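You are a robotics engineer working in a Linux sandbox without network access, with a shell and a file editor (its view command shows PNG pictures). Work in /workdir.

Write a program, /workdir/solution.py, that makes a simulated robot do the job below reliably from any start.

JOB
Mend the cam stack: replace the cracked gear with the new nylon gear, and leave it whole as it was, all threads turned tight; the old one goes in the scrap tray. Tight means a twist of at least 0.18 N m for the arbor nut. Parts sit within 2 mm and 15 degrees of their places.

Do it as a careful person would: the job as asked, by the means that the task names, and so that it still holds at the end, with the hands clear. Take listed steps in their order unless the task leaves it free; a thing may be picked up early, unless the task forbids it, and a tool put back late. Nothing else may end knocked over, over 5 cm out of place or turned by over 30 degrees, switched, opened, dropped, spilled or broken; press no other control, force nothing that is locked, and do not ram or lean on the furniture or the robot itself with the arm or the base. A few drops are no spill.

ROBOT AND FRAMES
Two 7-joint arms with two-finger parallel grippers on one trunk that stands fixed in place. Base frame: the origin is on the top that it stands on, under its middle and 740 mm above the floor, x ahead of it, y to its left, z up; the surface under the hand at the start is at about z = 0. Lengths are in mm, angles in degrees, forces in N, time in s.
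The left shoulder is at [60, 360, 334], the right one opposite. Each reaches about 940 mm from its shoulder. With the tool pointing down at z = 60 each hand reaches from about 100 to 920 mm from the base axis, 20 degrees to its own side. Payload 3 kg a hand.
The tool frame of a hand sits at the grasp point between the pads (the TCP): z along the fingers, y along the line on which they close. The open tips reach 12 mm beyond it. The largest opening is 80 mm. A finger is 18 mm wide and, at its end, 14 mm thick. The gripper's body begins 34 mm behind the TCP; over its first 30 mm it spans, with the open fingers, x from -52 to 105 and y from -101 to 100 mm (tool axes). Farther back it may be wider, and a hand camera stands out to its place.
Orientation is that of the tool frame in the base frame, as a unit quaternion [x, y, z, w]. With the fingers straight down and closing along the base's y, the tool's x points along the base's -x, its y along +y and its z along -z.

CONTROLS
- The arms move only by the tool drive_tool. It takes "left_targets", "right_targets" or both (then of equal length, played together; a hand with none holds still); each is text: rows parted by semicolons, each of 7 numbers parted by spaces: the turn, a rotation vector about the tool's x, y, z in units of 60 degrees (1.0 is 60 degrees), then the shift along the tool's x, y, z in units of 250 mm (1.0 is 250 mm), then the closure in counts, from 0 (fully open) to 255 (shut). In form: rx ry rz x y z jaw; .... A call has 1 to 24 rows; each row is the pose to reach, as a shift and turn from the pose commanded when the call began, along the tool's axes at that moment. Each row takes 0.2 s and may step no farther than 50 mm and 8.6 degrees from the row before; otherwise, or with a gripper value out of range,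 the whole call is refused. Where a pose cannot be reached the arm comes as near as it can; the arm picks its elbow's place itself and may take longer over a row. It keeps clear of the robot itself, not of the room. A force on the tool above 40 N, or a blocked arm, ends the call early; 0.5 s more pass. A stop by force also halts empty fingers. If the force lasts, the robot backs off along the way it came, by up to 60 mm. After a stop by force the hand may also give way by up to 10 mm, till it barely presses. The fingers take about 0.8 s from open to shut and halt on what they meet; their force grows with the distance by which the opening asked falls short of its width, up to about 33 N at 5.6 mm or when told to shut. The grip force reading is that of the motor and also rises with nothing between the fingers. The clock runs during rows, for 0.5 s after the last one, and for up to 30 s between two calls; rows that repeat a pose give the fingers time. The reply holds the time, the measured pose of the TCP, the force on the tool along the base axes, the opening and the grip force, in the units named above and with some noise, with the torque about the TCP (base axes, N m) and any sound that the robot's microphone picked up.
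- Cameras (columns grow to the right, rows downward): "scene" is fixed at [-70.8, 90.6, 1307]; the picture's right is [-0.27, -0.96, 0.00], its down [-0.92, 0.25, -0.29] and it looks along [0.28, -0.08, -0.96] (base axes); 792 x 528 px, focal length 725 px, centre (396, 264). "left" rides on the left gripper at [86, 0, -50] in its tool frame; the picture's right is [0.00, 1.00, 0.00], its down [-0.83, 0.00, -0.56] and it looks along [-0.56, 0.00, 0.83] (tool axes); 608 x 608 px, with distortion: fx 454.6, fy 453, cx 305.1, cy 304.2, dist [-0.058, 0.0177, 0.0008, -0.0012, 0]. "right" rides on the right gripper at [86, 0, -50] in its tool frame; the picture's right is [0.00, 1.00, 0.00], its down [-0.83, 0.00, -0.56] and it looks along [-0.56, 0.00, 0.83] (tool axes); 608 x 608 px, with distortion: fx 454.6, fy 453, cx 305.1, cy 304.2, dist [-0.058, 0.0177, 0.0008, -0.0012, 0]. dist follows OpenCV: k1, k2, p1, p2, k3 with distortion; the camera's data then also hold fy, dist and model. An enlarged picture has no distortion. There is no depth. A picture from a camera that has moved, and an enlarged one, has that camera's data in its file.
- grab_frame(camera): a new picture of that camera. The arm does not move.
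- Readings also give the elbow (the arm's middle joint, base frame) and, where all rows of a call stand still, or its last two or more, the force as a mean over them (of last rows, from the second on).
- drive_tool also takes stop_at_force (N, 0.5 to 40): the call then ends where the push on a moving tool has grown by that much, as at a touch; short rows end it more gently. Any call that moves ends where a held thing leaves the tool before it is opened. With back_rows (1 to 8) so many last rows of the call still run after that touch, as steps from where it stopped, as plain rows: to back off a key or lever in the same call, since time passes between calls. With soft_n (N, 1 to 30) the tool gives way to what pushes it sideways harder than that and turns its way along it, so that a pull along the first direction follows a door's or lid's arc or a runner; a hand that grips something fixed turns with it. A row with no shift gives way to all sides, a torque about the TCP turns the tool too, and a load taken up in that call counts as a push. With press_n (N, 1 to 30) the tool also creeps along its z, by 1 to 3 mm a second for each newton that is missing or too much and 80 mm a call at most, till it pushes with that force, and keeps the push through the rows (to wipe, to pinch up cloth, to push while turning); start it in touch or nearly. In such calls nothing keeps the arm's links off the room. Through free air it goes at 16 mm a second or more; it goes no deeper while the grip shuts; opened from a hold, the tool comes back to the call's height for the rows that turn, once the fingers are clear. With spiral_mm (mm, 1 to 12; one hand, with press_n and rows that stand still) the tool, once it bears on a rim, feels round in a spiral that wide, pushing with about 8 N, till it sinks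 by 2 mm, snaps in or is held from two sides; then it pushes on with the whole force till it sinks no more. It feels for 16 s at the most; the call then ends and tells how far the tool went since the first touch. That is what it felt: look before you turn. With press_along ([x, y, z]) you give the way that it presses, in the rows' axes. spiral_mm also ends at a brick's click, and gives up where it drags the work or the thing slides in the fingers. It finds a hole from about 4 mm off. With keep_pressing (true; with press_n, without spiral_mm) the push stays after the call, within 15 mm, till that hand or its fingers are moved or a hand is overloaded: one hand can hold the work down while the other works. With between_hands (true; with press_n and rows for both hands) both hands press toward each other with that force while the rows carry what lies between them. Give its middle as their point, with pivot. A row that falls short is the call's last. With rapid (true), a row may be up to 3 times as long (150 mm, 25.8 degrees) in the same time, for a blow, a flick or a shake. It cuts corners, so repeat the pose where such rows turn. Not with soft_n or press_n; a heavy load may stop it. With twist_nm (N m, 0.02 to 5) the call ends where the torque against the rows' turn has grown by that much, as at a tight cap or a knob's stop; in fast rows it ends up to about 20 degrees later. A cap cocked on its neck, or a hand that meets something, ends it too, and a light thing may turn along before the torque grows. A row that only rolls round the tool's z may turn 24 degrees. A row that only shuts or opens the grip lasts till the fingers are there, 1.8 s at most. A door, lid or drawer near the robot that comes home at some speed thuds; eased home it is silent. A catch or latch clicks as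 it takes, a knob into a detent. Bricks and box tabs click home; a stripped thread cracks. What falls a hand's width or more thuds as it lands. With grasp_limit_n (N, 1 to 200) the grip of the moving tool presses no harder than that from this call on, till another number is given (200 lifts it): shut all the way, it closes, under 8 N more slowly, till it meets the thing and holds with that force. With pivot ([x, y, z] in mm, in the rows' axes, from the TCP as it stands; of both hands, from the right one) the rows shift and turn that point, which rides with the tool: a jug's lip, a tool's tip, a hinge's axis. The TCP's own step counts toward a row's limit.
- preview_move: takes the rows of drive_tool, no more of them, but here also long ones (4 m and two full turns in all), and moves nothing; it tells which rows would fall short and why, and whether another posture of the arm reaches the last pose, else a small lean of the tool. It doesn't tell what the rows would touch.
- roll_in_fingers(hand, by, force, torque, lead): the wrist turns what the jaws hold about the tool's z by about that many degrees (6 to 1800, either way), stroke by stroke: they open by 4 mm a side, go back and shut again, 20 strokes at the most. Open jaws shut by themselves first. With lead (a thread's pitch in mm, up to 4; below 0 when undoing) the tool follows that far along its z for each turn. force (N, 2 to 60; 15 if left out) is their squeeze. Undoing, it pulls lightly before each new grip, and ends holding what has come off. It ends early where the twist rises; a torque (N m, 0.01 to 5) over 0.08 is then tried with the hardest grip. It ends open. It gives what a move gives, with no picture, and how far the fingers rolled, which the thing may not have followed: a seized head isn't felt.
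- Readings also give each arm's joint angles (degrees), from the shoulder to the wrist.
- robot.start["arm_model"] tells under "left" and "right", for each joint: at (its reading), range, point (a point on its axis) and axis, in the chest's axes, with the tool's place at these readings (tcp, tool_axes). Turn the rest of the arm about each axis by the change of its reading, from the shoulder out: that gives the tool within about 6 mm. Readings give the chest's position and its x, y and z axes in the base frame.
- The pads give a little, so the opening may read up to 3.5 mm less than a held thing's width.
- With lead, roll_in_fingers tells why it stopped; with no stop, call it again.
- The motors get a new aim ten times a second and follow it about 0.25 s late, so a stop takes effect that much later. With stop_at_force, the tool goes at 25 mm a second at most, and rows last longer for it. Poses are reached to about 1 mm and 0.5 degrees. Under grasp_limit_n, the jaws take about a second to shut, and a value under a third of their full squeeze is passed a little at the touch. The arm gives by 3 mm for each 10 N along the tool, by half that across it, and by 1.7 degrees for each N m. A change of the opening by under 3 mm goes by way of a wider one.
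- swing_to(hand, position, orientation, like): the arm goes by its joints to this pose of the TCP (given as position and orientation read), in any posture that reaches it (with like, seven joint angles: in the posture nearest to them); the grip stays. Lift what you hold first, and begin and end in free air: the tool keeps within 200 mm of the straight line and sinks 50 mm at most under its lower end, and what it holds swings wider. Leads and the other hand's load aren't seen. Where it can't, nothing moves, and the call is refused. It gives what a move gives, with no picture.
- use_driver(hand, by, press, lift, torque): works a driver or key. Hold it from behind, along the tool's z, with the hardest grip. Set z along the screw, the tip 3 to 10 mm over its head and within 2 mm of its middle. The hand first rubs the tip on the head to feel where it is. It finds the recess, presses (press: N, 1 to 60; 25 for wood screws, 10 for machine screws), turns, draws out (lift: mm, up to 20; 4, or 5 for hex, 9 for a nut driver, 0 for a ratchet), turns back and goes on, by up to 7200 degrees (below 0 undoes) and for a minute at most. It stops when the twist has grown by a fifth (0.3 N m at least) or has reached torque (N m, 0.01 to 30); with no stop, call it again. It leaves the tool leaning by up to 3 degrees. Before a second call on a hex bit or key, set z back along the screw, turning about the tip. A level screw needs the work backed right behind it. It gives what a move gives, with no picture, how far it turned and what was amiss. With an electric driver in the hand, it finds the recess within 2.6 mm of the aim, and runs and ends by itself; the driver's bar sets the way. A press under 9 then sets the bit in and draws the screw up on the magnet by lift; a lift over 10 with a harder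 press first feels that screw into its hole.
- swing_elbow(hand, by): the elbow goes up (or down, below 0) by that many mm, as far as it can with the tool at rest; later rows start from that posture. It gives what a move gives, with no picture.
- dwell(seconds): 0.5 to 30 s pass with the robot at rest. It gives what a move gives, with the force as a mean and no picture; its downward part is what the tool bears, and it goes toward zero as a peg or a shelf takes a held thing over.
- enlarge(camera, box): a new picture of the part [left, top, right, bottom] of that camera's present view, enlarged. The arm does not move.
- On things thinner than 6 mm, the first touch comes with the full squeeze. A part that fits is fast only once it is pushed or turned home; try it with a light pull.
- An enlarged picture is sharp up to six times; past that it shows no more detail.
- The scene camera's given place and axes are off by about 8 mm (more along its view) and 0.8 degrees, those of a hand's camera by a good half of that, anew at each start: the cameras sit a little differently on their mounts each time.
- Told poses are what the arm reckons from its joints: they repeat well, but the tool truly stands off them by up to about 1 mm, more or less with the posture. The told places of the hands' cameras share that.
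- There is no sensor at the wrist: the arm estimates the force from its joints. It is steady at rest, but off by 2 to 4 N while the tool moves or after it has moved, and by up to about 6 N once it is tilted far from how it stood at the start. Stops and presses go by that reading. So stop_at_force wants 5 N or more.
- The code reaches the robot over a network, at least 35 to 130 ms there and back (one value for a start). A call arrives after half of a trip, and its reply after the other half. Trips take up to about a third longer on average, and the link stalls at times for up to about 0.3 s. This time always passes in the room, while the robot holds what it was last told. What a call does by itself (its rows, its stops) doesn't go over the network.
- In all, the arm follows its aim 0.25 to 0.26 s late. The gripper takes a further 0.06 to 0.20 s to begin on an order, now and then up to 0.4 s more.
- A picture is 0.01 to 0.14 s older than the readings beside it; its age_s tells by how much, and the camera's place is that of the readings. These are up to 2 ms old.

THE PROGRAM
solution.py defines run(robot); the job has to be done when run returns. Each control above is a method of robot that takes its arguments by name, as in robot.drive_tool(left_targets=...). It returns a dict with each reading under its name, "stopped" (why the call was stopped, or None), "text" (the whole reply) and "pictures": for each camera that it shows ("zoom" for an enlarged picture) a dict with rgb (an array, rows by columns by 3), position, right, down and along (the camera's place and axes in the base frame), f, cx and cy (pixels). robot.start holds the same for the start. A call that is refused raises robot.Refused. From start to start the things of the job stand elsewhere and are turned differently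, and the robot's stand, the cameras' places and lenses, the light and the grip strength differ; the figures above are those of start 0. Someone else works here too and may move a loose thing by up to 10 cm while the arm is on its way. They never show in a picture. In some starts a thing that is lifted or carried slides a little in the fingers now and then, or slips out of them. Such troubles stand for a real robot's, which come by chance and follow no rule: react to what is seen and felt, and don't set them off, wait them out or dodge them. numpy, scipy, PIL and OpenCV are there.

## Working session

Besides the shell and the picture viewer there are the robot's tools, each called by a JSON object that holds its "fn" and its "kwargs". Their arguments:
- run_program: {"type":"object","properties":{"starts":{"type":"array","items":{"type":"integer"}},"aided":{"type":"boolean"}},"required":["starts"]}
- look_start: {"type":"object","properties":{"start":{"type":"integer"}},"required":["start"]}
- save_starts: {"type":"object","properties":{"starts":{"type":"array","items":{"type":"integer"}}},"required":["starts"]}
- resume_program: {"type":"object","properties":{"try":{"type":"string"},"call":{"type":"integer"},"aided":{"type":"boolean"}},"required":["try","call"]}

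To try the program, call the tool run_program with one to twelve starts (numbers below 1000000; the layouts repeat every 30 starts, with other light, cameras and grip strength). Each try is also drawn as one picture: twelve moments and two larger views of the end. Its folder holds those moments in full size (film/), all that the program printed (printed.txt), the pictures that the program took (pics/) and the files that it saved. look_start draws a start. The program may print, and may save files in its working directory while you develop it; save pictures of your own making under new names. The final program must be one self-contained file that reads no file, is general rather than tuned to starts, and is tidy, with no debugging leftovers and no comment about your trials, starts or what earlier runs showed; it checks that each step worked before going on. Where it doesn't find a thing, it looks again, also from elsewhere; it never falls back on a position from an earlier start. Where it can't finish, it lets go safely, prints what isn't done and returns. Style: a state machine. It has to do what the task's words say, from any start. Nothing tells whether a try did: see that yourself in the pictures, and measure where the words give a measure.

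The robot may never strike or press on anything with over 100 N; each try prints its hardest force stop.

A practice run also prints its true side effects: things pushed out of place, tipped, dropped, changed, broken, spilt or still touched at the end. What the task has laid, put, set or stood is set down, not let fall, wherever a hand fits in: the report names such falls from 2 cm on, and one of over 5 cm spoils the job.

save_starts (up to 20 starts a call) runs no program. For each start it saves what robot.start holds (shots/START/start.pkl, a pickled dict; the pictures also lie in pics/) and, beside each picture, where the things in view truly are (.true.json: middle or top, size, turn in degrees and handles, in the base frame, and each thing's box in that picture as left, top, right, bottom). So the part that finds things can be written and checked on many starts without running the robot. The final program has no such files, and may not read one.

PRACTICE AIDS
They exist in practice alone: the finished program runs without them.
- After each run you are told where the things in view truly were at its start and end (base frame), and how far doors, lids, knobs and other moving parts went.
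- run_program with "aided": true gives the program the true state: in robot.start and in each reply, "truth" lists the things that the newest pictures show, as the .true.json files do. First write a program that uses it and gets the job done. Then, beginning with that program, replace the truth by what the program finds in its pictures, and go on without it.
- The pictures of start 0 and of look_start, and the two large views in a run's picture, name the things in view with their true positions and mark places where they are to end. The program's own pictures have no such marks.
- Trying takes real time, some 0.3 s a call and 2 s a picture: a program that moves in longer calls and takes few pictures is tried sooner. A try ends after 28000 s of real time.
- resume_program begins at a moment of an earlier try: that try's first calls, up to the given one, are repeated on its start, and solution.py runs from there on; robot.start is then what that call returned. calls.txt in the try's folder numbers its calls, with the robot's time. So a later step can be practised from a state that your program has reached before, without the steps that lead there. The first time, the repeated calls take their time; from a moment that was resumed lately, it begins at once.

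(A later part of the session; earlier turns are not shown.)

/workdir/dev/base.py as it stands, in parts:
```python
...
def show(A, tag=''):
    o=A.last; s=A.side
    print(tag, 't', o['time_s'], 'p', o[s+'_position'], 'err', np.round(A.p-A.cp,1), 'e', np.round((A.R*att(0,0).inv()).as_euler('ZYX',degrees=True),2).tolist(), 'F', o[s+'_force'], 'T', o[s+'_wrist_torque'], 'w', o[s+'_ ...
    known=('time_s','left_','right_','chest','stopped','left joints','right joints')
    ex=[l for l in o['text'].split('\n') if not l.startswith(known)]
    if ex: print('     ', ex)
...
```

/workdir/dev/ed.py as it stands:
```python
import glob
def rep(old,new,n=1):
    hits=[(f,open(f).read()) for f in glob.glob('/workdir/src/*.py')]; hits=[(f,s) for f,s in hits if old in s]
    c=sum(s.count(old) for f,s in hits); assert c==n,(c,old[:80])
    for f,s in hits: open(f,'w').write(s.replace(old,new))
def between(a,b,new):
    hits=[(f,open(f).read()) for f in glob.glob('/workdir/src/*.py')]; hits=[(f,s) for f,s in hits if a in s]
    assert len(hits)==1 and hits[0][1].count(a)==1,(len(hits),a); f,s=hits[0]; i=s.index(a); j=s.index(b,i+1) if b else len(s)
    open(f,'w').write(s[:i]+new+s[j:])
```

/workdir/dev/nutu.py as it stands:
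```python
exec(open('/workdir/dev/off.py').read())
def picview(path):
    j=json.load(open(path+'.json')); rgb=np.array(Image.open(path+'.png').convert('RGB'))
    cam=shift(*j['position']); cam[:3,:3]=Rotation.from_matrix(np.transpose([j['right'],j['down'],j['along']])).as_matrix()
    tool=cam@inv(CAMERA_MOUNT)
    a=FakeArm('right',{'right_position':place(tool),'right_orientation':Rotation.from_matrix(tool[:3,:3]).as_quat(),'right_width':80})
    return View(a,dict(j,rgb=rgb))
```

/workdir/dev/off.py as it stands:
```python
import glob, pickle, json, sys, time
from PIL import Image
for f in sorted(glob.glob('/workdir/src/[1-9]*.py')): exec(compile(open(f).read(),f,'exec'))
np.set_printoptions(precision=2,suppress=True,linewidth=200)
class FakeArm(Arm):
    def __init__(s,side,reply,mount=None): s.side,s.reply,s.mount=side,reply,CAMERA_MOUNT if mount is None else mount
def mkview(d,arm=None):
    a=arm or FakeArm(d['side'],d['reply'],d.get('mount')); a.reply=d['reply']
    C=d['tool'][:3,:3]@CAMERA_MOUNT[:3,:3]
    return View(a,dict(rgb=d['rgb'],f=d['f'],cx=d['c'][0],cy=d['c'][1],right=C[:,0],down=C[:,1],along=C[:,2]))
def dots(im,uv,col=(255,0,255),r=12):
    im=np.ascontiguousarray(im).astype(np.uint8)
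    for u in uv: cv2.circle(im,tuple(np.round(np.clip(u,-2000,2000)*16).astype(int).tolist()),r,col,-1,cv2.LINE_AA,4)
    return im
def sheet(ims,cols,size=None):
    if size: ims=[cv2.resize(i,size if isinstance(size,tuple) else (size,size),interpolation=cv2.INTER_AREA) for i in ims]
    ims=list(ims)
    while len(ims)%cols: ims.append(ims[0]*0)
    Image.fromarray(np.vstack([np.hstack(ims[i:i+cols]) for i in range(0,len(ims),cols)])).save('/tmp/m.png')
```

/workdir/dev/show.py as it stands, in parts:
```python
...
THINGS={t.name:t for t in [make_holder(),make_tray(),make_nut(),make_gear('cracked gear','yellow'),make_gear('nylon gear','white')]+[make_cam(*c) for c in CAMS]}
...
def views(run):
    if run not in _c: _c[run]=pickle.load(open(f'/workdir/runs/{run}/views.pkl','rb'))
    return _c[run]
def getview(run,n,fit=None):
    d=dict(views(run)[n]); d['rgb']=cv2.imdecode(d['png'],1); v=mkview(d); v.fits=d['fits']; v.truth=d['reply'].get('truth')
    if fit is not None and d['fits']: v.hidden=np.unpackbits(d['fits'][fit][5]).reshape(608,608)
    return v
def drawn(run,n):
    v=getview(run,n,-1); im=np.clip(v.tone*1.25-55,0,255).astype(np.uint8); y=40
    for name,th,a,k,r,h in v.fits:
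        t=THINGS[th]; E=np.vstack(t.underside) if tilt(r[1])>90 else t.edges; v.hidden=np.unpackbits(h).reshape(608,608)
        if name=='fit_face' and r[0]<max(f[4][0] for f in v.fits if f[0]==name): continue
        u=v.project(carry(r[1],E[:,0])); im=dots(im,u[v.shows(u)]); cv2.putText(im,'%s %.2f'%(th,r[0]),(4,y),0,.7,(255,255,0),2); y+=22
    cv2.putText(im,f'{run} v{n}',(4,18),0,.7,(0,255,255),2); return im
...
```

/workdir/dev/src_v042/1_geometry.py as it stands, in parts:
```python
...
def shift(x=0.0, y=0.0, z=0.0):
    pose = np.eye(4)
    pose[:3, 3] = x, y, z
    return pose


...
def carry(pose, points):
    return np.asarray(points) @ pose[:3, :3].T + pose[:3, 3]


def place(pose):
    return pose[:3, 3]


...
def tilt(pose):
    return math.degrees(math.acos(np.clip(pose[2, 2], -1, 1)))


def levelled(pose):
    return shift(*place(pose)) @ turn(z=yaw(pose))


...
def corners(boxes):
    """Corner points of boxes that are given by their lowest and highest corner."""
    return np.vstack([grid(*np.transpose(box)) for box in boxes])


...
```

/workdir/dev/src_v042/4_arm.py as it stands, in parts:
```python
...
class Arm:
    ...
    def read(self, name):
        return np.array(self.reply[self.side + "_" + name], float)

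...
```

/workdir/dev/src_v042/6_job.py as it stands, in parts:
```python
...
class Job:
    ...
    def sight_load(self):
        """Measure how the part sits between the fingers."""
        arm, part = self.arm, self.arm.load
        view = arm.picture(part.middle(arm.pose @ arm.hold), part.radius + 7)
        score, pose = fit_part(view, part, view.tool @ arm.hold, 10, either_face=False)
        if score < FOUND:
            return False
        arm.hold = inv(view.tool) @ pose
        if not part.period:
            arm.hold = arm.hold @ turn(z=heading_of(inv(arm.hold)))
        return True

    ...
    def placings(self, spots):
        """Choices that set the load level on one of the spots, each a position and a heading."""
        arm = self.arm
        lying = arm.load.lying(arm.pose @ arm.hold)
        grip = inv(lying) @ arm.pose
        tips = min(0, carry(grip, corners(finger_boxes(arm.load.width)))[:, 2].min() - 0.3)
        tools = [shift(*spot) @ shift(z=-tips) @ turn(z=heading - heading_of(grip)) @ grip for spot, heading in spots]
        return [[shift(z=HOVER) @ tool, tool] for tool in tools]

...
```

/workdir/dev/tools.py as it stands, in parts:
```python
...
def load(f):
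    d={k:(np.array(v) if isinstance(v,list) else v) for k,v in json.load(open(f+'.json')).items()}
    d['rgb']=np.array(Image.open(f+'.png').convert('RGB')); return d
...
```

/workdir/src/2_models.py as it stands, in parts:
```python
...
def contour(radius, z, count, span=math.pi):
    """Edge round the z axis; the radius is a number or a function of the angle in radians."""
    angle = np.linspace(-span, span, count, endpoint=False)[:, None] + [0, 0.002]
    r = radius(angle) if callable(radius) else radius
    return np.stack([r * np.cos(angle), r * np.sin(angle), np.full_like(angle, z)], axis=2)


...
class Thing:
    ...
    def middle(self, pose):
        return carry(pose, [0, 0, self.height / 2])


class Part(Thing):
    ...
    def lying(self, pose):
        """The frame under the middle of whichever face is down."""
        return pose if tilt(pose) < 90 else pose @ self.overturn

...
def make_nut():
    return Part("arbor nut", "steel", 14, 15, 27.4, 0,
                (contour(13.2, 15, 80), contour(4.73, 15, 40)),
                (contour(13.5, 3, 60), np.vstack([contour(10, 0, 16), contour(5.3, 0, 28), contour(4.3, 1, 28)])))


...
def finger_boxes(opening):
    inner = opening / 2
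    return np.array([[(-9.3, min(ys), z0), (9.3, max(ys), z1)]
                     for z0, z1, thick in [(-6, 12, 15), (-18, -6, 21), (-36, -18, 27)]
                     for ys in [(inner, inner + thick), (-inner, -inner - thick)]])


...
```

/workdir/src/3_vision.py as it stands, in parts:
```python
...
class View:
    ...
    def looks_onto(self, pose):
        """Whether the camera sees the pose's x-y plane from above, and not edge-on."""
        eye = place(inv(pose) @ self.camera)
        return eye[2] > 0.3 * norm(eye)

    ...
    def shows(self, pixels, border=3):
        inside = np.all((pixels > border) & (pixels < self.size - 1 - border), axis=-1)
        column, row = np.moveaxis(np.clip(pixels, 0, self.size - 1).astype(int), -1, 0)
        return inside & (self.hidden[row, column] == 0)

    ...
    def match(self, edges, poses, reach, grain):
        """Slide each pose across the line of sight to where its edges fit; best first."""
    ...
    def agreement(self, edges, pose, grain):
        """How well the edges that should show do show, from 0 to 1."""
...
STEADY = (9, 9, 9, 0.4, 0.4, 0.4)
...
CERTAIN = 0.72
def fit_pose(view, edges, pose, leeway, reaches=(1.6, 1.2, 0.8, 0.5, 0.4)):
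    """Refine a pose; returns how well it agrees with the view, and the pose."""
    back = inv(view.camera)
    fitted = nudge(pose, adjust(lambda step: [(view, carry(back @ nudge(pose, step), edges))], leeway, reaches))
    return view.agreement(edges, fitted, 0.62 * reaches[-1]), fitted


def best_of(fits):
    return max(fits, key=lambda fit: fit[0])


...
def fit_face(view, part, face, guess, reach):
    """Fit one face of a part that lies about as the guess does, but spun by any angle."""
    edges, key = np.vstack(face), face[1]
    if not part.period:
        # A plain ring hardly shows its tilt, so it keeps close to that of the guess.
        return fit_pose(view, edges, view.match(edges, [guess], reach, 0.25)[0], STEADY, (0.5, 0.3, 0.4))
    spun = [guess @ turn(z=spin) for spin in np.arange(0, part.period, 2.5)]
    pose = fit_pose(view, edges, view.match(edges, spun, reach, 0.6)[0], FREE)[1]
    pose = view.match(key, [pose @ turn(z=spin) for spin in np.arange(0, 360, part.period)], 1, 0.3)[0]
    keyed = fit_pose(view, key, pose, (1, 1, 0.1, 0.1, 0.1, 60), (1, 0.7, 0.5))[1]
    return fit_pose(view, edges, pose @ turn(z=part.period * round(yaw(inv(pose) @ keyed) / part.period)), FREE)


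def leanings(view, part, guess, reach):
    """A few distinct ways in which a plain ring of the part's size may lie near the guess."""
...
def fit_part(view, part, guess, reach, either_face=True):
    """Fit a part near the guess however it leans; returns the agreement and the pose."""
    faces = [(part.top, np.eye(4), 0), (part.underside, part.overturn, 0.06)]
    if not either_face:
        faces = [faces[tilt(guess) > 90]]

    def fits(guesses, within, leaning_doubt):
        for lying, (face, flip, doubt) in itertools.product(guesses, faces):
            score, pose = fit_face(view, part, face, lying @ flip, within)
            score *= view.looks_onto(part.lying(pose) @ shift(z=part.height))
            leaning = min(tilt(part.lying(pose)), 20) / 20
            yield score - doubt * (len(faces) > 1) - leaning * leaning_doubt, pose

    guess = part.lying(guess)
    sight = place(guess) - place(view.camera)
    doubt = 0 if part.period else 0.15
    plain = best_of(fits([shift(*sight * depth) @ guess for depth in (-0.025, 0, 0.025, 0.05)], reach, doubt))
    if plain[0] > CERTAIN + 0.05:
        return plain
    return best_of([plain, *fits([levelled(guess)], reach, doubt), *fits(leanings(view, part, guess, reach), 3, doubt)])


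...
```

```bash
cd /workdir && grep -nE "^==|^!!|grip |fit_part arbor|force on|nut rise|above 40" runs/043_start28/log.txt | cut -c1-260 | head -70
```

```text
1:== start None t 798.7
11:  v5 fit_part arbor nut 0.24 (357.6 113.7 -3.1 y0.0 t0.0) 0.5s
12:  v6 fit_part arbor nut 0.54 (388.4 68.5 32.9 y-4.6 t141.5) 0.6s
17:== fetch None t 817.8
19:  v12 fit_part arbor nut 0.64 (378.3 69.0 18.8 y-4.7 t38.9) 0.5s
20:== fetch None t 822.3
23:  v13 fit_part arbor nut 0.61 (378.8 69.0 19.2 y-4.6 t38.5) 0.6s
29:  v14 fit_part arbor nut 0.29 (377.0 68.7 53.3 y-4.7 t38.5) 0.3s
30:  grip False [-0.04 -0.3  17.18] h29.2 s20.0 roll 0.2
31:== park arbor nut t 834.0
40:  v15 fit_part arbor nut 0.66 (422.7 135.9 26.0 y165.8 t180.0) 0.4s
41:== fetch None t 867.8
44:  v16 fit_part arbor nut 0.68 (422.9 135.6 25.9 y165.8 t180.0) 0.4s
50:  v17 fit_part arbor nut 0.62 (422.4 135.4 61.0 y165.7 t180.0) 0.3s
51:  grip True [ 0.29 -0.04  0.31] h0.0 s179.7 roll -0.2
52:== turn_over arbor nut t 879.8
76:  v19 fit_part arbor nut 0.69 (440.2 170.1 358.7 y-0.1 t0.3) 0.3s
77:  grip True [-0.57  0.21 11.25] h0.0 s0.2 roll 0.2
78:== park arbor nut t 941.7
86:    drive l t968.8  [395.0, -203.9, 24.5] h105.1 s0.2 F [-1.2, -2.7, 1.8] Tz -0.11 w 30.8 q [49, 46, 11, 100, -13, 35, -7] stopped in row 1 (left hand): the force on the tool passed its limit at 40 N (the readings are from after the stop); the commanded pos
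88:  v20 fit_part arbor nut 0.85 (395.0 -203.7 12.3 y105.0 t0.1) 0.1s
89:== fetch None t 970.4
99:  v21 fit_part arbor nut 0.82 (395.8 -202.7 10.9 y105.0 t0.0) 0.1s
105:  v22 fit_part arbor nut 0.69 (395.5 -202.2 45.7 y105.0 t0.0) 0.4s
106:  grip True [-0.97  0.01 17.27] h-0.0 s40.1 roll 0.1
107:== mount arbor nut t 998.6
111:  v23 fit_part arbor nut 0.87 (317.2 68.7 129.2 y-0.1 t0.1) 0.1s
112:  grip True [-1.   -0.   17.19] h-0.0 s40.1 roll 0.1
119:== appraise None t 1017.2
123:== screw_down None t 1019.2
126:    drive r t1027.7 {'stop': 8} [319.6, 69.7, 129.8] h-65.3 s0.3 F [-1.6, 0.5, 0.5] Tz 0.08 w 13.9 q [25, 15, 33, 136, -15, 32, -45] stopped in row 12 (right hand): the force on the tool changed by as much as was asked; the commanded pose now lies on the r
132:  nut rise 8.0
138:    drive r t1096.4 {'stop': 8} [318.7, 70.4, 126.6] h-64.8 s0.3 F [-1.3, -3.3, 0.4] Tz 0.05 w 14.0 q [27, 15, 30, 137, -15, 31, -46] stopped in row 13 (right hand): the force on the tool changed by as much as was asked; the commanded pose now lies on the 
144:  nut rise 4.8
150:    drive r t1166.1 {'stop': 8} [319.0, 70.1, 123.9] h-65.0 s0.3 F [0.5, -1.4, 1.5] Tz -0.01 w 13.9 q [27, 15, 30, 137, -15, 31, -46] stopped in row 19 (right hand): the force on the tool changed by as much as was asked; the commanded pose now lies on the 
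156:  nut rise 2.1
160:== tighten None t 1221.3
164:    drive r t1231.9 {'stop': 8} [319.1, 70.1, 122.1] h-64.7 s0.3 F [0.6, -2.4, 1.1] Tz 0.0 w 13.7 q [54, 13, 5, 137, -3, 30, -54] stopped in row 21 (right hand): the force on the tool changed by as much as was asked; the commanded pose now lies on the row'
170:  nut rise 0.3
186:== inspect None t 1283.2
194:== retire None t 1290.4
198:== report None t 1298.9
```

```bash
cd /workdir && sed -n '45,49p;62,72p;82,87p' runs/043_start28/log.txt | cut -c1-330; cat > /tmp/b.py <<'E'
import sys; __name__='x'
exec(open('/workdir/dev/show.py').read())
nut=THINGS['arbor nut']; ims=[]; run='043_start28'
for n in (6,12,14,15,16,17,19,20):
    v=getview(run,n,0); name,th,a,kw,r,h=v.fits[0]; l=nut.lying(r[1])
    print(n,[round(fit_part(v,nut,l@f,3,False)[0],2) for f in (np.eye(4),nut.overturn)])
    ims.append(drawn(run,n))
sheet(ims,4,400)
E
python3 /tmp/b.py
```

```text
    drive r t873.9  [423.0, 135.4, 44.7] h-175.0 s0.3 F [-1.5, -0.4, -0.4] Tz 0.01 w 43.8 q [75, 40, -22, 111, 25, 34, 32]  
    drive r t875.4 {'stop': 8} [422.6, 135.8, 28.3] h-175.0 s0.3 F [-0.2, -0.8, -0.5] Tz 0.0 w 43.8 q [74, 42, -20, 110, 26, 33, 32]  
    drive r t876.4 {'stop': 8} [422.6, 135.9, 25.7] h-175.0 s0.3 F [-1.5, -2.2, -0.9] Tz -0.01 w 43.8 q [74, 42, -20, 110, 26, 32, 32]  
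    drive r t877.8  [422.6, 135.9, 25.7] h-175.0 s0.3 F [-1.1, -2.3, -0.3] Tz -0.03 w 26.7 q [74, 42, -20, 110, 26, 32, 32]  
    drive r t879.8 {'stop': 9} [422.7, 135.5, 60.7] h-175.0 s0.3 F [-1.2, -1.2, -0.5] Tz 0.0 w 26.7 q [77, 38, -23, 111, 25, 36, 32]  
    drive l t910.1  [419.8, 133.1, 300.2] h-89.8 s89.9 F [1.8, -3.4, -1.7] Tz -0.19 w 43.0 q [14, -8, -10, 156, 93, 87, -14]  
    drive r t912.3  [419.6, -9.7, 299.9] h89.8 s89.8 F [-1.4, 0.6, 1.7] Tz -0.2 w 26.9 q [10, -3, 15, 150, 111, 77, 76]  
    drive l t914.1  [419.8, 28.1, 300.8] h-89.9 s89.9 F [2.0, -3.4, -1.6] Tz -0.43 w 43.0 q [23, -4, -1, 151, 109, 78, -14]  
    drive l t917.3 {'stop': 12} [419.9, 3.4, 300.1] h-89.7 s90.1 F [2.3, -1.4, -2.6] Tz -0.32 w 43.0 q [24, -2, 1, 149, 112, 76, -15]  
    drive l t918.7  [419.8, 3.4, 299.9] h-89.7 s90.1 F [1.7, -2.6, -2.3] Tz -0.3 w 27.0 q [24, -2, 1, 149, 112, 76, -15]  
    drive r t919.9  [420.0, -10.0, 300.1] h89.8 s89.9 F [-1.3, 0.9, 1.1] Tz -0.24 w 42.9 q [10, -3, 15, 150, 111, 77, 76]  
    drive r t921.6  [419.7, -139.9, 300.5] h89.8 s89.9 F [-1.2, 2.7, 0.1] Tz -0.17 w 42.9 q [-1, -8, 3, 156, 92, 89, 77]  
    drive r t926.6  [429.7, -153.3, 331.7] h171.1 s0.3 F [-0.1, -1.2, 0.9] Tz 0.05 w 42.9 q [13, -22, 16, 141, 7, 61, 33]  
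    drive r t930.2  [439.9, -170.1, 370.1] h-90.1 s0.1 F [-1.3, 0.7, 0.5] Tz -0.03 w 42.9 q [27, -23, 0, 137, 0, 66, -63]  
    swing r t931.0  [439.9, -170.1, 370.0] h-90.1 s0.1 F [-1.9, 0.7, 0.1] Tz -0.02 w 42.9 q [27, -23, 0, 137, 0, 66, -63]  
    drive l t933.2  [419.3, 133.1, 299.4] h-89.7 s90.1 F [1.4, -3.1, -0.1] Tz -0.01 w 27.0 q [13, -7, -10, 156, 93, 87, -13]  
    drive l t963.0  [394.0, -203.1, 78.0] h104.8 s0.4 F [-1.0, -2.8, 0.8] Tz -0.21 w 27.0 q [48, 39, 12, 102, -12, 40, -8]  
    drive l t964.6  [394.6, -203.5, 44.5] h104.8 s0.4 F [1.7, -0.5, -0.4] Tz -0.28 w 27.0 q [49, 43, 11, 101, -13, 37, -8]  
    drive l t966.4 {'stop': 7} [395.2, -204.1, 27.9] h105.1 s0.1 F [0.8, -1.9, 0.7] Tz -0.13 w 27.0 q [49, 45, 11, 100, -13, 36, -7]  
    drive l t968.0 {'stop': 7} [395.1, -204.2, 24.5] h105.1 s0.2 F [1.8, -1.9, 4.9] Tz -0.1 w 27.0 q [49, 46, 11, 100, -13, 35, -7]  
    drive l t968.8  [395.0, -203.9, 24.5] h105.1 s0.2 F [-1.2, -2.7, 1.8] Tz -0.11 w 30.8 q [49, 46, 11, 100, -13, 35, -7] stopped in row 1 (left hand): the force on the tool passed its limit at 40 N (the readings are from after the stop); the commanded pose is now the measured one ['stops so far: 1, the hardest at 40 N']
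    drive l t970.4  [395.1, -204.0, 79.9] h105.1 s0.2 F [0.9, -1.0, -1.2] Tz -0.23 w 35.8 q [48, 39, 12, 102, -12, 40, -8]  ['stops so far: 1, the hardest at 40 N']
6 [np.float64(0.34), np.float64(0.61)]
12 [np.float64(0.63), np.float64(0.62)]
14 [np.float64(0.29), np.float64(0.51)]
15 [np.float64(0.65), np.float64(0.72)]
16 [np.float64(0.57), np.float64(0.75)]
17 [np.float64(0.31), np.float64(0.62)]
19 [np.float64(0.69), np.float64(0.29)]
20 [np.float64(0.86), np.float64(0.5)]
```

View /tmp/m.png

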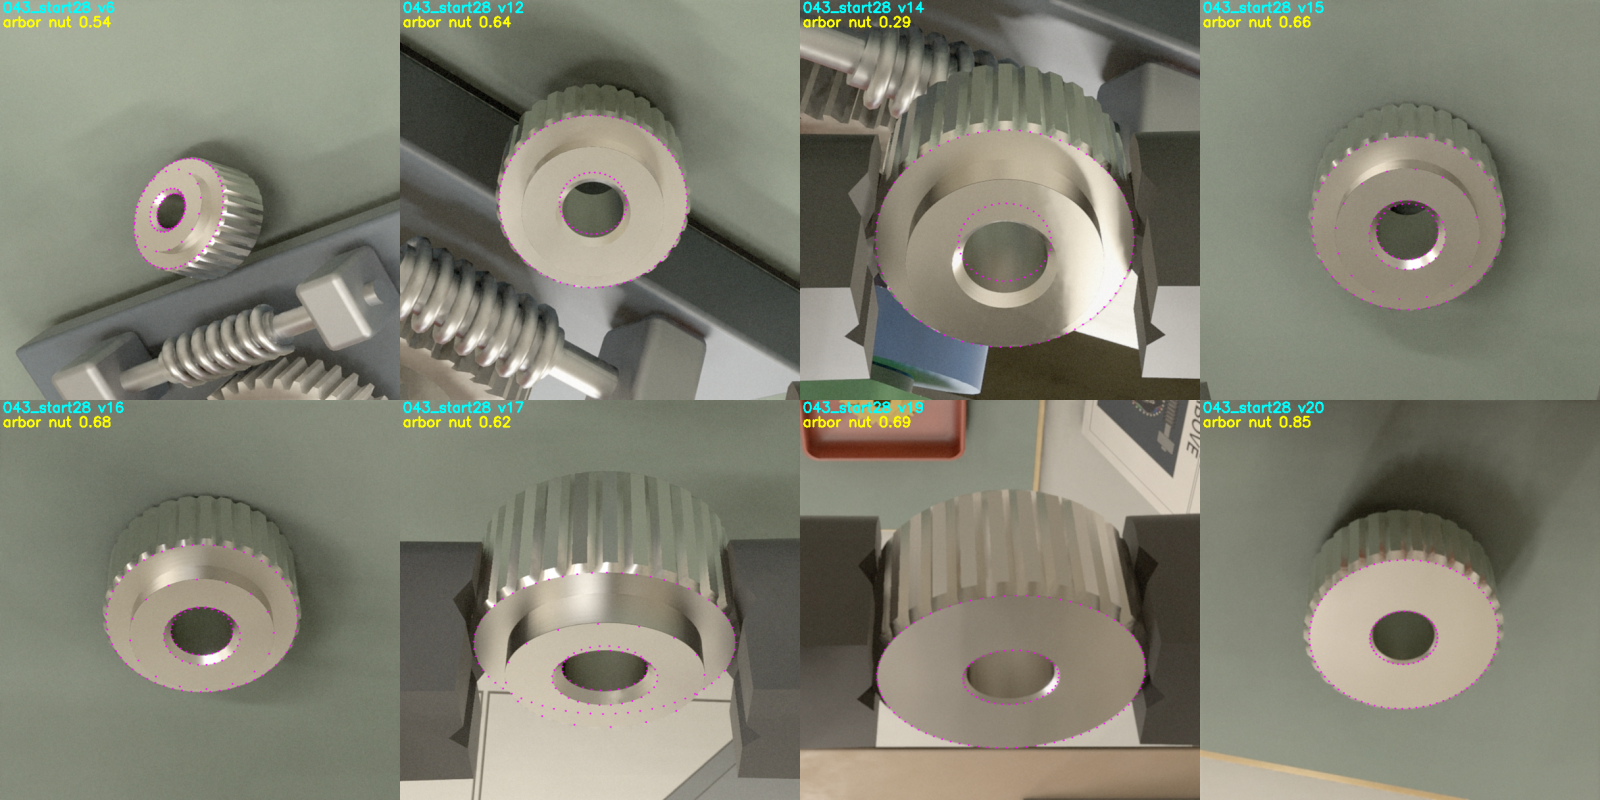

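```bash
cd /workdir && cat > /tmp/c.py <<'E'
import sys; __name__='x'
exec(open('/workdir/dev/show.py').read()); exec(open('/workdir/dev/nutu.py').read().split('\n',1)[1])
nut=THINGS['arbor nut']
nut.underside=(contour(13.5, 3, 60), np.vstack([contour(10, 0, 60), contour(5.3, 0, 24), contour(4.3, 1, 24)]))
def both(v,g,reach):
    l=nut.lying(g); return [round(float(fit_part(v,nut,l@f,reach,False)[0]),2) for f in (np.eye(4),nut.overturn)]
print('U',[both(picview(f'/workdir/runs/042_start28/pics/{n}_zoom'),shift(383,69,11),14) for n in (431,440,449,456,465,473)])
for n in (6,12,13,14,15,16,17):
    v=getview('043_start28',n,0); a=v.fits[0][2]; print('U',n,both(v,*a[:2]))
R=pickle.load(open('/tmp/res.pkl','rb')); T=[];N=[]
for run,n,th,s0,p0,s,p,g,h in R:
    if h: continue
    d=views(run)[n]; k=[i for i,f in enumerate(d['fits']) if f[0]=='fit_part' and f[1]==th][0]
    b=both(getview(run,n,k),*d['fits'][k][2][:2]); (T if s>0.5 else N).append((*b,run,n))
print(len(T),'top, least margin',sorted(T,key=lambda t:t[0]-t[1])[:8])
print(len(N),'neg, by underside',sorted(N,key=lambda t:-t[1])[:8]); print('neg by top',sorted(N,key=lambda t:-t[0])[:5])
E
python3 /tmp/c.py
```

```text
U [[0.32, 0.59], [0.48, 0.56], [0.42, 0.59], [0.28, 0.56], [0.31, 0.65], [0.33, 0.59]]
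U 6 [0.4, 0.55]
U 12 [0.64, 0.51]
U 13 [0.61, 0.54]
U 14 [0.29, 0.44]
U 15 [0.64, 0.65]
U 16 [0.55, 0.69]
U 17 [0.34, 0.55]
158 top, least margin [(0.65, 0.46, '029_start63', 59), (0.64, 0.45, '034_start63', 64), (0.6, 0.39, '037_start15', 72), (0.53, 0.31, '037_start60', 38), (0.64, 0.42, '037_start72', 66), (0.59, 0.36, '032_start74', 12), (0.62, 0.38, '029_start73', 12), (0.62, 0.38, '030_start66', 12)]
123 neg, by underside [(0.26, 0.26, '037_start60', 104), (0.29, 0.26, '037_start60', 155), (0.38, 0.25, '037_start60', 106), (0.26, 0.25, '037_start60', 138), (0.25, 0.24, '030_start67', 59), (0.23, 0.24, '037_start60', 34), (0.24, 0.24, '037_start60', 172), (0.3, 0.24, '037_start60', 182)]
neg by top [(0.5, 0.21, '037_start60', 24), (0.49, 0.21, '037_start60', 143), (0.48, 0.19, '037_start60', 75), (0.48, 0.22, '037_start60', 92), (0.48, 0.21, '037_start60', 109)]
```

```bash
cd /workdir && python3 - <<'E'
exec(open('/workdir/dev/ed.py').read())
rep('''(contour(13.5, 3, 60), np.vstack([contour(10, 0, 16), contour(5.3, 0, 28), contour(4.3, 1, 28)])))''',
    '''(contour(13.5, 3, 44), np.vstack([contour(10, 0, 80), contour(5.3, 0, 20), contour(4.3, 1, 20)])))''')
rep('''    faces = [(part.top, np.eye(4), 0), (part.underside, part.overturn, 0.06)]
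''','''    # The underside of a cam or gear fits its top rather well too; of the boss under the nut only half shows.
    faces = [(part.top, np.eye(4), 1), (part.underside, part.overturn, 0.92 if part.period else 1.45)]
''')
rep('''    def fits(guesses, within, leaning_doubt):
        for lying, (face, flip, doubt) in itertools.product(guesses, faces):
            score, pose = fit_face(view, part, face, lying @ flip, within)
            score *= view.looks_onto(part.lying(pose) @ shift(z=part.height))
            leaning = min(tilt(part.lying(pose)), 20) / 20
            yield score - doubt * (len(faces) > 1) - leaning * leaning_doubt, pose

    guess = part.lying(guess)
    sight = place(guess) - place(view.camera)
    doubt = 0 if part.period else 0.15
    plain = best_of(fits([shift(*sight * depth) @ guess for depth in (-0.025, 0, 0.025, 0.05)], reach, doubt))
    if plain[0] > CERTAIN + 0.05:
        return plain
    return best_of([plain, *fits([levelled(guess)], reach, doubt), *fits(leanings(view, part, guess, reach), 3, doubt)])
''','''    def fits(guesses, within):
        for lying, (face, flip, credit) in itertools.product(guesses, faces):
            score, pose = fit_face(view, part, face, lying @ flip, within)
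            score *= credit * view.looks_onto(part.lying(pose) @ shift(z=part.height))
            doubt = 0 if part.period else 0.15 * min(tilt(part.lying(pose)) / 20, 1)
            yield score - doubt, pose

    guess = part.lying(guess)
    sight = place(guess) - place(view.camera)
    plain = best_of(fits([shift(*sight * depth) @ guess for depth in (-0.025, 0, 0.025, 0.05)], reach))
    if plain[0] > CERTAIN + 0.05:
        return plain
    return best_of([plain, *fits([levelled(guess)], reach), *fits(leanings(view, part, guess, reach), 3)])
''')
E
sed -i '/^nut.underside=/d' /tmp/c.py; python3 /tmp/c.py; grep -B4 -A1 "limit at" runs/032_start73/log.txt | cut -c1-170
```

```text
U [[0.34, 0.87], [0.46, 0.77], [0.42, 0.84], [0.28, 0.81], [0.31, 0.95], [0.33, 0.86]]
U 6 [0.4, 0.84]
U 12 [0.64, 0.7]
U 13 [0.61, 0.73]
U 14 [0.29, 0.64]
U 15 [0.64, 0.87]
U 16 [0.55, 0.95]
U 17 [0.34, 0.76]
158 top, least margin [(0.65, 0.65, '029_start63', 59), (0.64, 0.57, '034_start63', 64), (0.53, 0.41, '037_start60', 38), (0.6, 0.46, '037_start15', 72), (0.83, 0.69, '037_start72', 18), (0.9, 0.73, '029_start70', 58), (0.56, 0.39, '037_start60', 82), (0.72, 0.54, '037_start15', 70)]
123 neg, by underside [(0.25, 0.43, '037_start60', 148), (0.26, 0.41, '037_start60', 138), (0.29, 0.41, '037_start60', 155), (0.26, 0.4, '037_start60', 104), (0.29, 0.39, '037_start60', 114), (0.2, 0.39, '037_start60', 159), (0.3, 0.39, '037_start60', 182), (0.24, 0.38, '037_start60', 80)]
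neg by top [(0.49, 0.29, '037_start60', 24), (0.48, 0.27, '037_start60', 75), (0.48, 0.28, '037_start60', 92), (0.48, 0.28, '037_start60', 109), (0.48, 0.31, '037_start60', 143)]
    drive r t667.5  [345.2, 236.6, 78.4] h37.0 s0.2 F [-0.9, 0.7, 3.5] Tz 0.01 w 50.7 q [48, 41, 18, 100, -18, 42, -142]  
    drive r t669.1  [345.5, 237.1, 44.4] h37.0 s0.2 F [-2.2, 0.2, 3.5] Tz -0.02 w 50.7 q [49, 45, 17, 99, -19, 39, -141]  
    drive r t670.9 {'stop': 7} [344.7, 237.4, 27.0] h37.0 s0.2 F [-0.1, -0.5, 2.7] Tz 0.09 w 50.7 q [49, 47, 17, 98, -20, 38, -140]  
    drive r t672.5 {'stop': 7} [344.9, 237.1, 23.9] h36.9 s0.1 F [-1.6, -0.8, 5.9] Tz 0.1 w 50.7 q [49, 47, 16, 98, -20, 37, -140]  
    drive r t673.5  [345.0, 237.5, 23.6] h36.9 s0.1 F [-1.9, 1.2, 2.1] Tz 0.05 w 63.6 q [49, 48, 16, 98, -20, 38, -140] stopped in row 2 (right hand): the force on the to
    drive r t675.2  [344.7, 237.5, 78.6] h36.9 s0.3 F [-1.0, -0.2, 1.4] Tz -0.11 w 59.9 q [47, 41, 19, 100, -19, 42, -141]  ['stops so far: 1, the hardest at 40 N']
```

```bash
cd /workdir && python3 - <<'E'
exec(open('/workdir/dev/ed.py').read())
rep('''    if not either_face:
        faces = [faces[tilt(guess) > 90]]
''','''    sight = part.middle(guess) - place(view.camera)
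    faces_look_alike = not part.period and abs(sight @ guess[:3, 2]) > 0.975 * norm(sight)
    if faces_look_alike or not either_face:
        faces = [faces[tilt(guess) > 90]]
''')
rep('''    guess = part.lying(guess)
    sight = place(guess) - place(view.camera)
''','''    guess = part.lying(guess)
''')
rep('view.tool @ arm.hold, 10, either_face=False)','view.tool @ arm.hold, 10, either_face=part is self.bench.nut)')
rep('''        tips = min(0, carry(grip, corners(finger_boxes(arm.load.width)))[:, 2].min() - 0.3)
''','''        tips = min(0, carry(grip @ shift(z=3), corners(finger_boxes(arm.load.width)))[:, 2].min())
''')
rep('''"""Choices that set the load level on one of the spots, each a position and a heading."""''',
    '''"""Choices that set the load level on one of the spots (position, heading), the fingertips staying clear."""''')
E
cat > /tmp/c.py <<'E'
import sys; __name__='x'
exec(open('/workdir/dev/show.py').read())
nut=THINGS['arbor nut']
def both(v,g,reach):
    l=nut.lying(g); s=nut.middle(g)-place(v.camera)
    return [round(float(fit_part(v,nut,l@f,reach,False)[0]),2) for f in (np.eye(4),nut.overturn)]+[round(np.degrees(np.arccos(abs(s@g[:3,2])/norm(s))))]
for n in (6,12,13,14,15,16,17):
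    v=getview('043_start28',n,0); a=v.fits[0][2]; print('U',n,both(v,*a[:2]))
R=pickle.load(open('/tmp/res.pkl','rb')); T=[]
for run,n,th,s0,p0,s,p,g,h in R:
    if s<0.5: continue
    d=views(run)[n]; k=[i for i,f in enumerate(d['fits']) if f[0]=='fit_part' and f[1]==th][0]
    b=both(getview(run,n,k),*d['fits'][k][2][:2]); T.append((*b,h,run,n))
T=[t for t in T if t[2]>12]
print(len(T),'top, least margin',*sorted(T,key=lambda t:t[0]-t[1])[:14],sep='\n')
E
python3 /tmp/c.py
```

```text
U 6 [0.4, 0.84, 36]
U 12 [0.64, 0.7, 26]
U 13 [0.61, 0.73, 26]
U 14 [0.29, 0.64, 39]
U 15 [0.65, 0.87, 26]
U 16 [0.54, 0.95, 39]
U 17 [0.34, 0.75, 59]
217
top, least margin
(0.65, 0.57, 14, False, '034_start63', 64)
(0.65, 0.56, 14, False, '029_start63', 59)
(0.53, 0.41, 30, False, '037_start60', 38)
(0.6, 0.47, 16, False, '037_start15', 72)
(0.68, 0.55, 54, True, '040_start72', 13)
(0.7, 0.54, 56, True, '029_start71', 11)
(0.56, 0.39, 16, False, '037_start60', 82)
(0.57, 0.39, 16, False, '037_start60', 116)
(0.71, 0.53, 58, True, '040_start73', 13)
(0.63, 0.45, 15, False, '037_start72', 66)
(0.56, 0.38, 16, False, '037_start60', 167)
(0.74, 0.55, 20, True, '030_start66', 65)
(0.62, 0.43, 37, False, '029_start71', 12)
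(0.69, 0.49, 58, True, '029_start63', 11)
```

```bash
cd /workdir && cat > /tmp/c.py <<'E'
import sys; __name__='x'
exec(open('/workdir/dev/show.py').read()); exec(open('/workdir/dev/nutu.py').read().split('\n',1)[1])
nut=THINGS['arbor nut']
def both(v,g,reach):
    l=nut.lying(g); s=nut.middle(g)-place(v.camera); r=[fit_part(v,nut,l@f,reach,False) for f in (np.eye(4),nut.overturn)]
    f=lambda x: round(float(x),2)
    return [f(x[0]) for x in r]+[round(np.degrees(np.arccos(abs(s@g[:3,2])/norm(s))))]+[f(v.agreement(contour(*c,80),r[1][1],0.25)) for c in ((10,0),(13.5,3),(5.3,0),(4.3,1))]+[[f(v.agreement(e,r[0][1],0.25)) for e in nut.top]]
for n in (431,440,449,456,465,473): print('U',both(picview(f'/workdir/runs/042_start28/pics/{n}_zoom'),shift(383,69,11),14))
for n in (6,12,13,14,15,16,17):
    v=getview('043_start28',n,0); a=v.fits[0][2]; print('U',n,both(v,*a[:2]))
R=pickle.load(open('/tmp/res.pkl','rb')); T=[]
for run,n,th,s0,p0,s,p,g,h in R:
    if s<0.5: continue
    d=views(run)[n]; k=[i for i,f in enumerate(d['fits']) if f[0]=='fit_part' and f[1]==th][0]
    b=both(getview(run,n,k),*d['fits'][k][2][:2]); T.append((*b,h,run,n))
pickle.dump(T,open('/tmp/T.pkl','wb'))
print('weakest top bore',*sorted(T,key=lambda t:t[7][1])[:5],sep='\n')
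T=[t for t in T if t[2]>12]
print(len(T),'top, most boss',*sorted(T,key=lambda t:-t[3])[:8],sep='\n')
E
python3 /tmp/c.py
```

```text
U [0.34, 0.87, 35, 0.62, 0.68, 0.76, 0.96, [0.72, 0.01]]
U [0.46, 0.77, 5, 0.38, 0.75, 0.89, 0.96, [0.77, 0.31]]
U [0.42, 0.84, 25, 0.52, 0.72, 0.87, 0.96, [0.73, 0.24]]
U [0.27, 0.81, 27, 0.57, 0.57, 0.83, 0.96, [0.37, 0.06]]
U [0.29, 0.95, 17, 0.73, 0.62, 0.87, 0.95, [0.38, 0.11]]
U [0.33, 0.86, 28, 0.61, 0.65, 0.83, 0.96, [0.71, 0.02]]
U 6 [0.4, 0.84, 36, 0.6, 0.7, 0.78, 0.95, [0.44, 0.76]]
U 12 [0.64, 0.7, 26, 0.32, 0.88, 0.55, 0.96, [0.89, 0.57]]
U 13 [0.61, 0.73, 26, 0.37, 0.89, 0.63, 0.93, [0.88, 0.55]]
U 14 [0.29, 0.64, 39, 0.39, 0.58, 0.74, 0.84, [0.61, 0.1]]
U 15 [0.65, 0.87, 26, 0.46, 0.63, 0.83, 0.81, [0.67, 0.61]]
U 16 [0.54, 0.95, 39, 0.47, 0.61, 0.85, 0.96, [0.33, 0.96]]
U 17 [0.34, 0.75, 59, 0.44, 0.43, 0.8, 0.92, [0.47, 0.09]]
weakest top bore
(0.53, 0.41, 30, 0.37, 0.25, 0.12, 0.19, [0.62, 0.35], False, '037_start60', 38)
(0.65, 0.39, 37, -0.0, 0.75, 0.2, 0.41, [0.73, 0.49], False, '029_start60', 12)
(0.73, 0.48, 40, 0.12, 0.83, 0.07, 0.28, [0.85, 0.5], False, '034_start63', 12)
(0.68, 0.43, 37, 0.0, 0.75, 0.29, 0.47, [0.76, 0.52], False, '032_start71', 12)
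(0.6, 0.47, 16, 0.02, 0.67, 0.19, 0.8, [0.71, 0.53], False, '037_start15', 72)
217
top, most boss
(0.85, 0.58, 14, 0.51, 0.36, 0.17, 0.1, [0.79, 0.99], False, '037_start73', 13)
(0.61, 0.32, 37, 0.5, 0.31, -0.09, -0.11, [0.52, 0.8], False, '030_start60', 81)
(0.83, 0.58, 14, 0.5, 0.4, 0.16, 0.15, [0.76, 0.97], False, '037_start73', 74)
(0.67, 0.4, 39, 0.44, 0.1, 0.01, 0.17, [0.56, 0.82], False, '030_start67', 60)
(0.71, 0.53, 58, 0.44, 0.73, -0.12, -0.18, [0.73, 0.67], True, '040_start73', 13)
(0.69, 0.4, 55, 0.4, 0.13, -0.08, 0.35, [0.64, 0.74], True, '029_start31', 11)
(0.7, 0.54, 56, 0.4, 0.72, -0.08, -0.14, [0.74, 0.63], True, '029_start71', 11)
(0.87, 0.45, 15, 0.39, 0.34, 0.15, 0.1, [0.77, 0.98], False, '037_start73', 14)
```

```bash
cd /workdir && python3 - <<'E'
exec(open('/workdir/dev/ed.py').read())
rep('''(contour(13.5, 3, 44), np.vstack([contour(10, 0, 80), contour(5.3, 0, 20), contour(4.3, 1, 20)])))''',
    '''(contour(13.5, 3, 32), np.vstack([contour(10, 0, 56), contour(5.3, 0, 44), contour(4.3, 1, 32)])))''')
rep('else 1.45)]','else 1.4)]')
E
sed -i "s/^print('weakest top bore'.*//; s/key=lambda t:-t\[3\]/key=lambda t:t[0]-t[1]/" /tmp/c.py; python3 /tmp/c.py
```

```text
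U [0.34, 0.88, 35, 0.6, 0.68, 0.76, 0.96, [0.73, 0.01]]
U [0.51, 0.88, 5, 0.38, 0.77, 0.9, 0.96, [0.82, 0.34]]
U [0.41, 0.91, 25, 0.52, 0.74, 0.87, 0.96, [0.7, 0.24]]
U [0.27, 0.9, 27, 0.58, 0.62, 0.82, 0.96, [0.37, 0.06]]
U [0.29, 0.98, 17, 0.74, 0.63, 0.87, 0.96, [0.38, 0.11]]
U [0.33, 0.94, 28, 0.63, 0.73, 0.83, 0.96, [0.71, 0.02]]
U 6 [0.4, 0.9, 36, 0.6, 0.71, 0.78, 0.96, [0.44, 0.76]]
U 12 [0.64, 0.72, 26, 0.32, 0.88, 0.55, 0.96, [0.89, 0.57]]
U 13 [0.61, 0.76, 26, 0.36, 0.9, 0.63, 0.94, [0.88, 0.55]]
U 14 [0.29, 0.72, 39, 0.38, 0.59, 0.74, 0.84, [0.58, 0.09]]
U 15 [0.65, 0.94, 26, 0.46, 0.65, 0.83, 0.82, [0.67, 0.61]]
U 16 [0.54, 1.02, 39, 0.47, 0.63, 0.85, 0.96, [0.33, 0.96]]
U 17 [0.34, 0.85, 59, 0.44, 0.43, 0.8, 0.92, [0.47, 0.09]]
217
top, most boss
(0.67, 0.68, 39, 0.0, 0.35, 0.64, 0.93, [0.56, 0.82], False, '030_start67', 60)
(0.65, 0.63, 14, 0.2, 0.52, 0.42, 0.91, [0.5, 0.93], False, '034_start63', 64)
(0.65, 0.61, 14, 0.19, 0.49, 0.41, 0.92, [0.59, 0.65], False, '029_start63', 59)
(0.53, 0.49, 30, 0.0, 0.39, 0.64, 0.55, [0.62, 0.35], False, '037_start60', 38)
(0.7, 0.64, 14, 0.04, 0.38, 0.91, 0.63, [0.55, 0.99], False, '037_start73', 18)
(0.6, 0.53, 16, 0.01, 0.62, 0.2, 0.82, [0.71, 0.53], False, '037_start15', 72)
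(0.59, 0.51, 38, -0.0, 0.28, 0.41, 0.98, [0.56, 0.79], False, '032_start74', 12)
(0.87, 0.78, 17, 0.17, 0.56, 0.95, 0.71, [0.81, 0.99], True, '037_start15', 76)
```

```bash
cd /workdir && python3 - <<'E'
exec(open('/workdir/dev/ed.py').read())
rep('''(contour(13.5, 3, 32), np.vstack([contour(10, 0, 56), contour(5.3, 0, 44), contour(4.3, 1, 32)])))''',
    '''(contour(13.5, 3, 60), contour(10, 0, 70), contour(5.3, 0, 30), contour(4.3, 1, 24)))''')
rep('''        # A plain ring hardly shows its tilt, so it keeps close to that of the guess.
        return fit_pose(view, edges, view.match(edges, [guess], reach, 0.25)[0], STEADY, (0.5, 0.3, 0.4))
''','''        # Plain rings hardly show their tilt, so it keeps close to that of the guess. Each of them has to show.
        score, pose = fit_pose(view, edges, view.match(edges, [guess], reach, 0.25)[0], STEADY, (0.5, 0.3, 0.4))
        return min(score, *(3 * view.agreement(ring, pose, 0.25) - 0.3 for ring in face)), pose
''')
rep('else 1.4)]','else 1.5)]')
E
python3 /tmp/c.py
```

```text
U [0.25, 0.95, 35, 0.6, 0.69, 0.76, 0.96, [0.22, 0.29]]
U [0.49, 0.89, 5, 0.38, 0.76, 0.9, 0.96, [0.79, 0.33]]
U [0.31, 0.94, 25, 0.52, 0.73, 0.87, 0.96, [0.55, 0.28]]
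U [0.17, 0.91, 27, 0.58, 0.57, 0.82, 0.96, [0.25, 0.46]]
U [0.29, 1.04, 17, 0.74, 0.63, 0.87, 0.96, [0.33, 0.21]]
U [0.27, 0.96, 28, 0.62, 0.69, 0.83, 0.96, [0.52, 0.25]]
U 6 [0.4, 0.91, 36, 0.57, 0.65, 0.78, 0.96, [0.44, 0.76]]
U 12 [0.64, 0.79, 26, 0.31, 0.88, 0.56, 0.96, [0.89, 0.57]]
U 13 [0.61, 0.84, 26, 0.37, 0.9, 0.62, 0.94, [0.88, 0.55]]
U 14 [0.29, 0.7, 39, 0.37, 0.61, 0.75, 0.85, [0.42, 0.46]]
U 15 [0.65, 0.97, 26, 0.46, 0.66, 0.83, 0.82, [0.67, 0.61]]
U 16 [0.54, 0.99, 39, 0.47, 0.63, 0.85, 0.96, [0.33, 0.96]]
U 17 [0.21, 0.79, 59, 0.44, 0.45, 0.8, 0.92, [0.42, 0.23]]
217
top, most boss
(0.65, 0.52, 14, 0.21, 0.64, 0.36, 0.53, [0.5, 0.93], False, '034_start63', 64)
(0.78, 0.58, 20, 0.23, 0.47, 0.23, 0.81, [0.74, 0.85], True, '034_start64', 60)
(0.56, 0.31, 16, 0.17, 0.19, 0.18, 0.45, [0.67, 0.8], False, '037_start60', 150)
(0.58, 0.32, 16, 0.23, 0.17, 0.16, 0.4, [0.68, 0.81], False, '037_start60', 99)
(0.56, 0.3, 16, 0.18, 0.21, 0.15, 0.36, [0.65, 0.83], False, '037_start60', 167)
(0.63, 0.34, 37, 0.19, 0.26, 0.4, 0.45, [0.53, 0.82], False, '030_start61', 12)
(0.65, 0.36, 14, 0.18, 0.56, 0.39, 0.6, [0.59, 0.65], False, '029_start63', 59)
(0.79, 0.5, 19, 0.2, 0.79, 0.35, 0.36, [0.8, 0.78], True, '029_start64', 68)
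```

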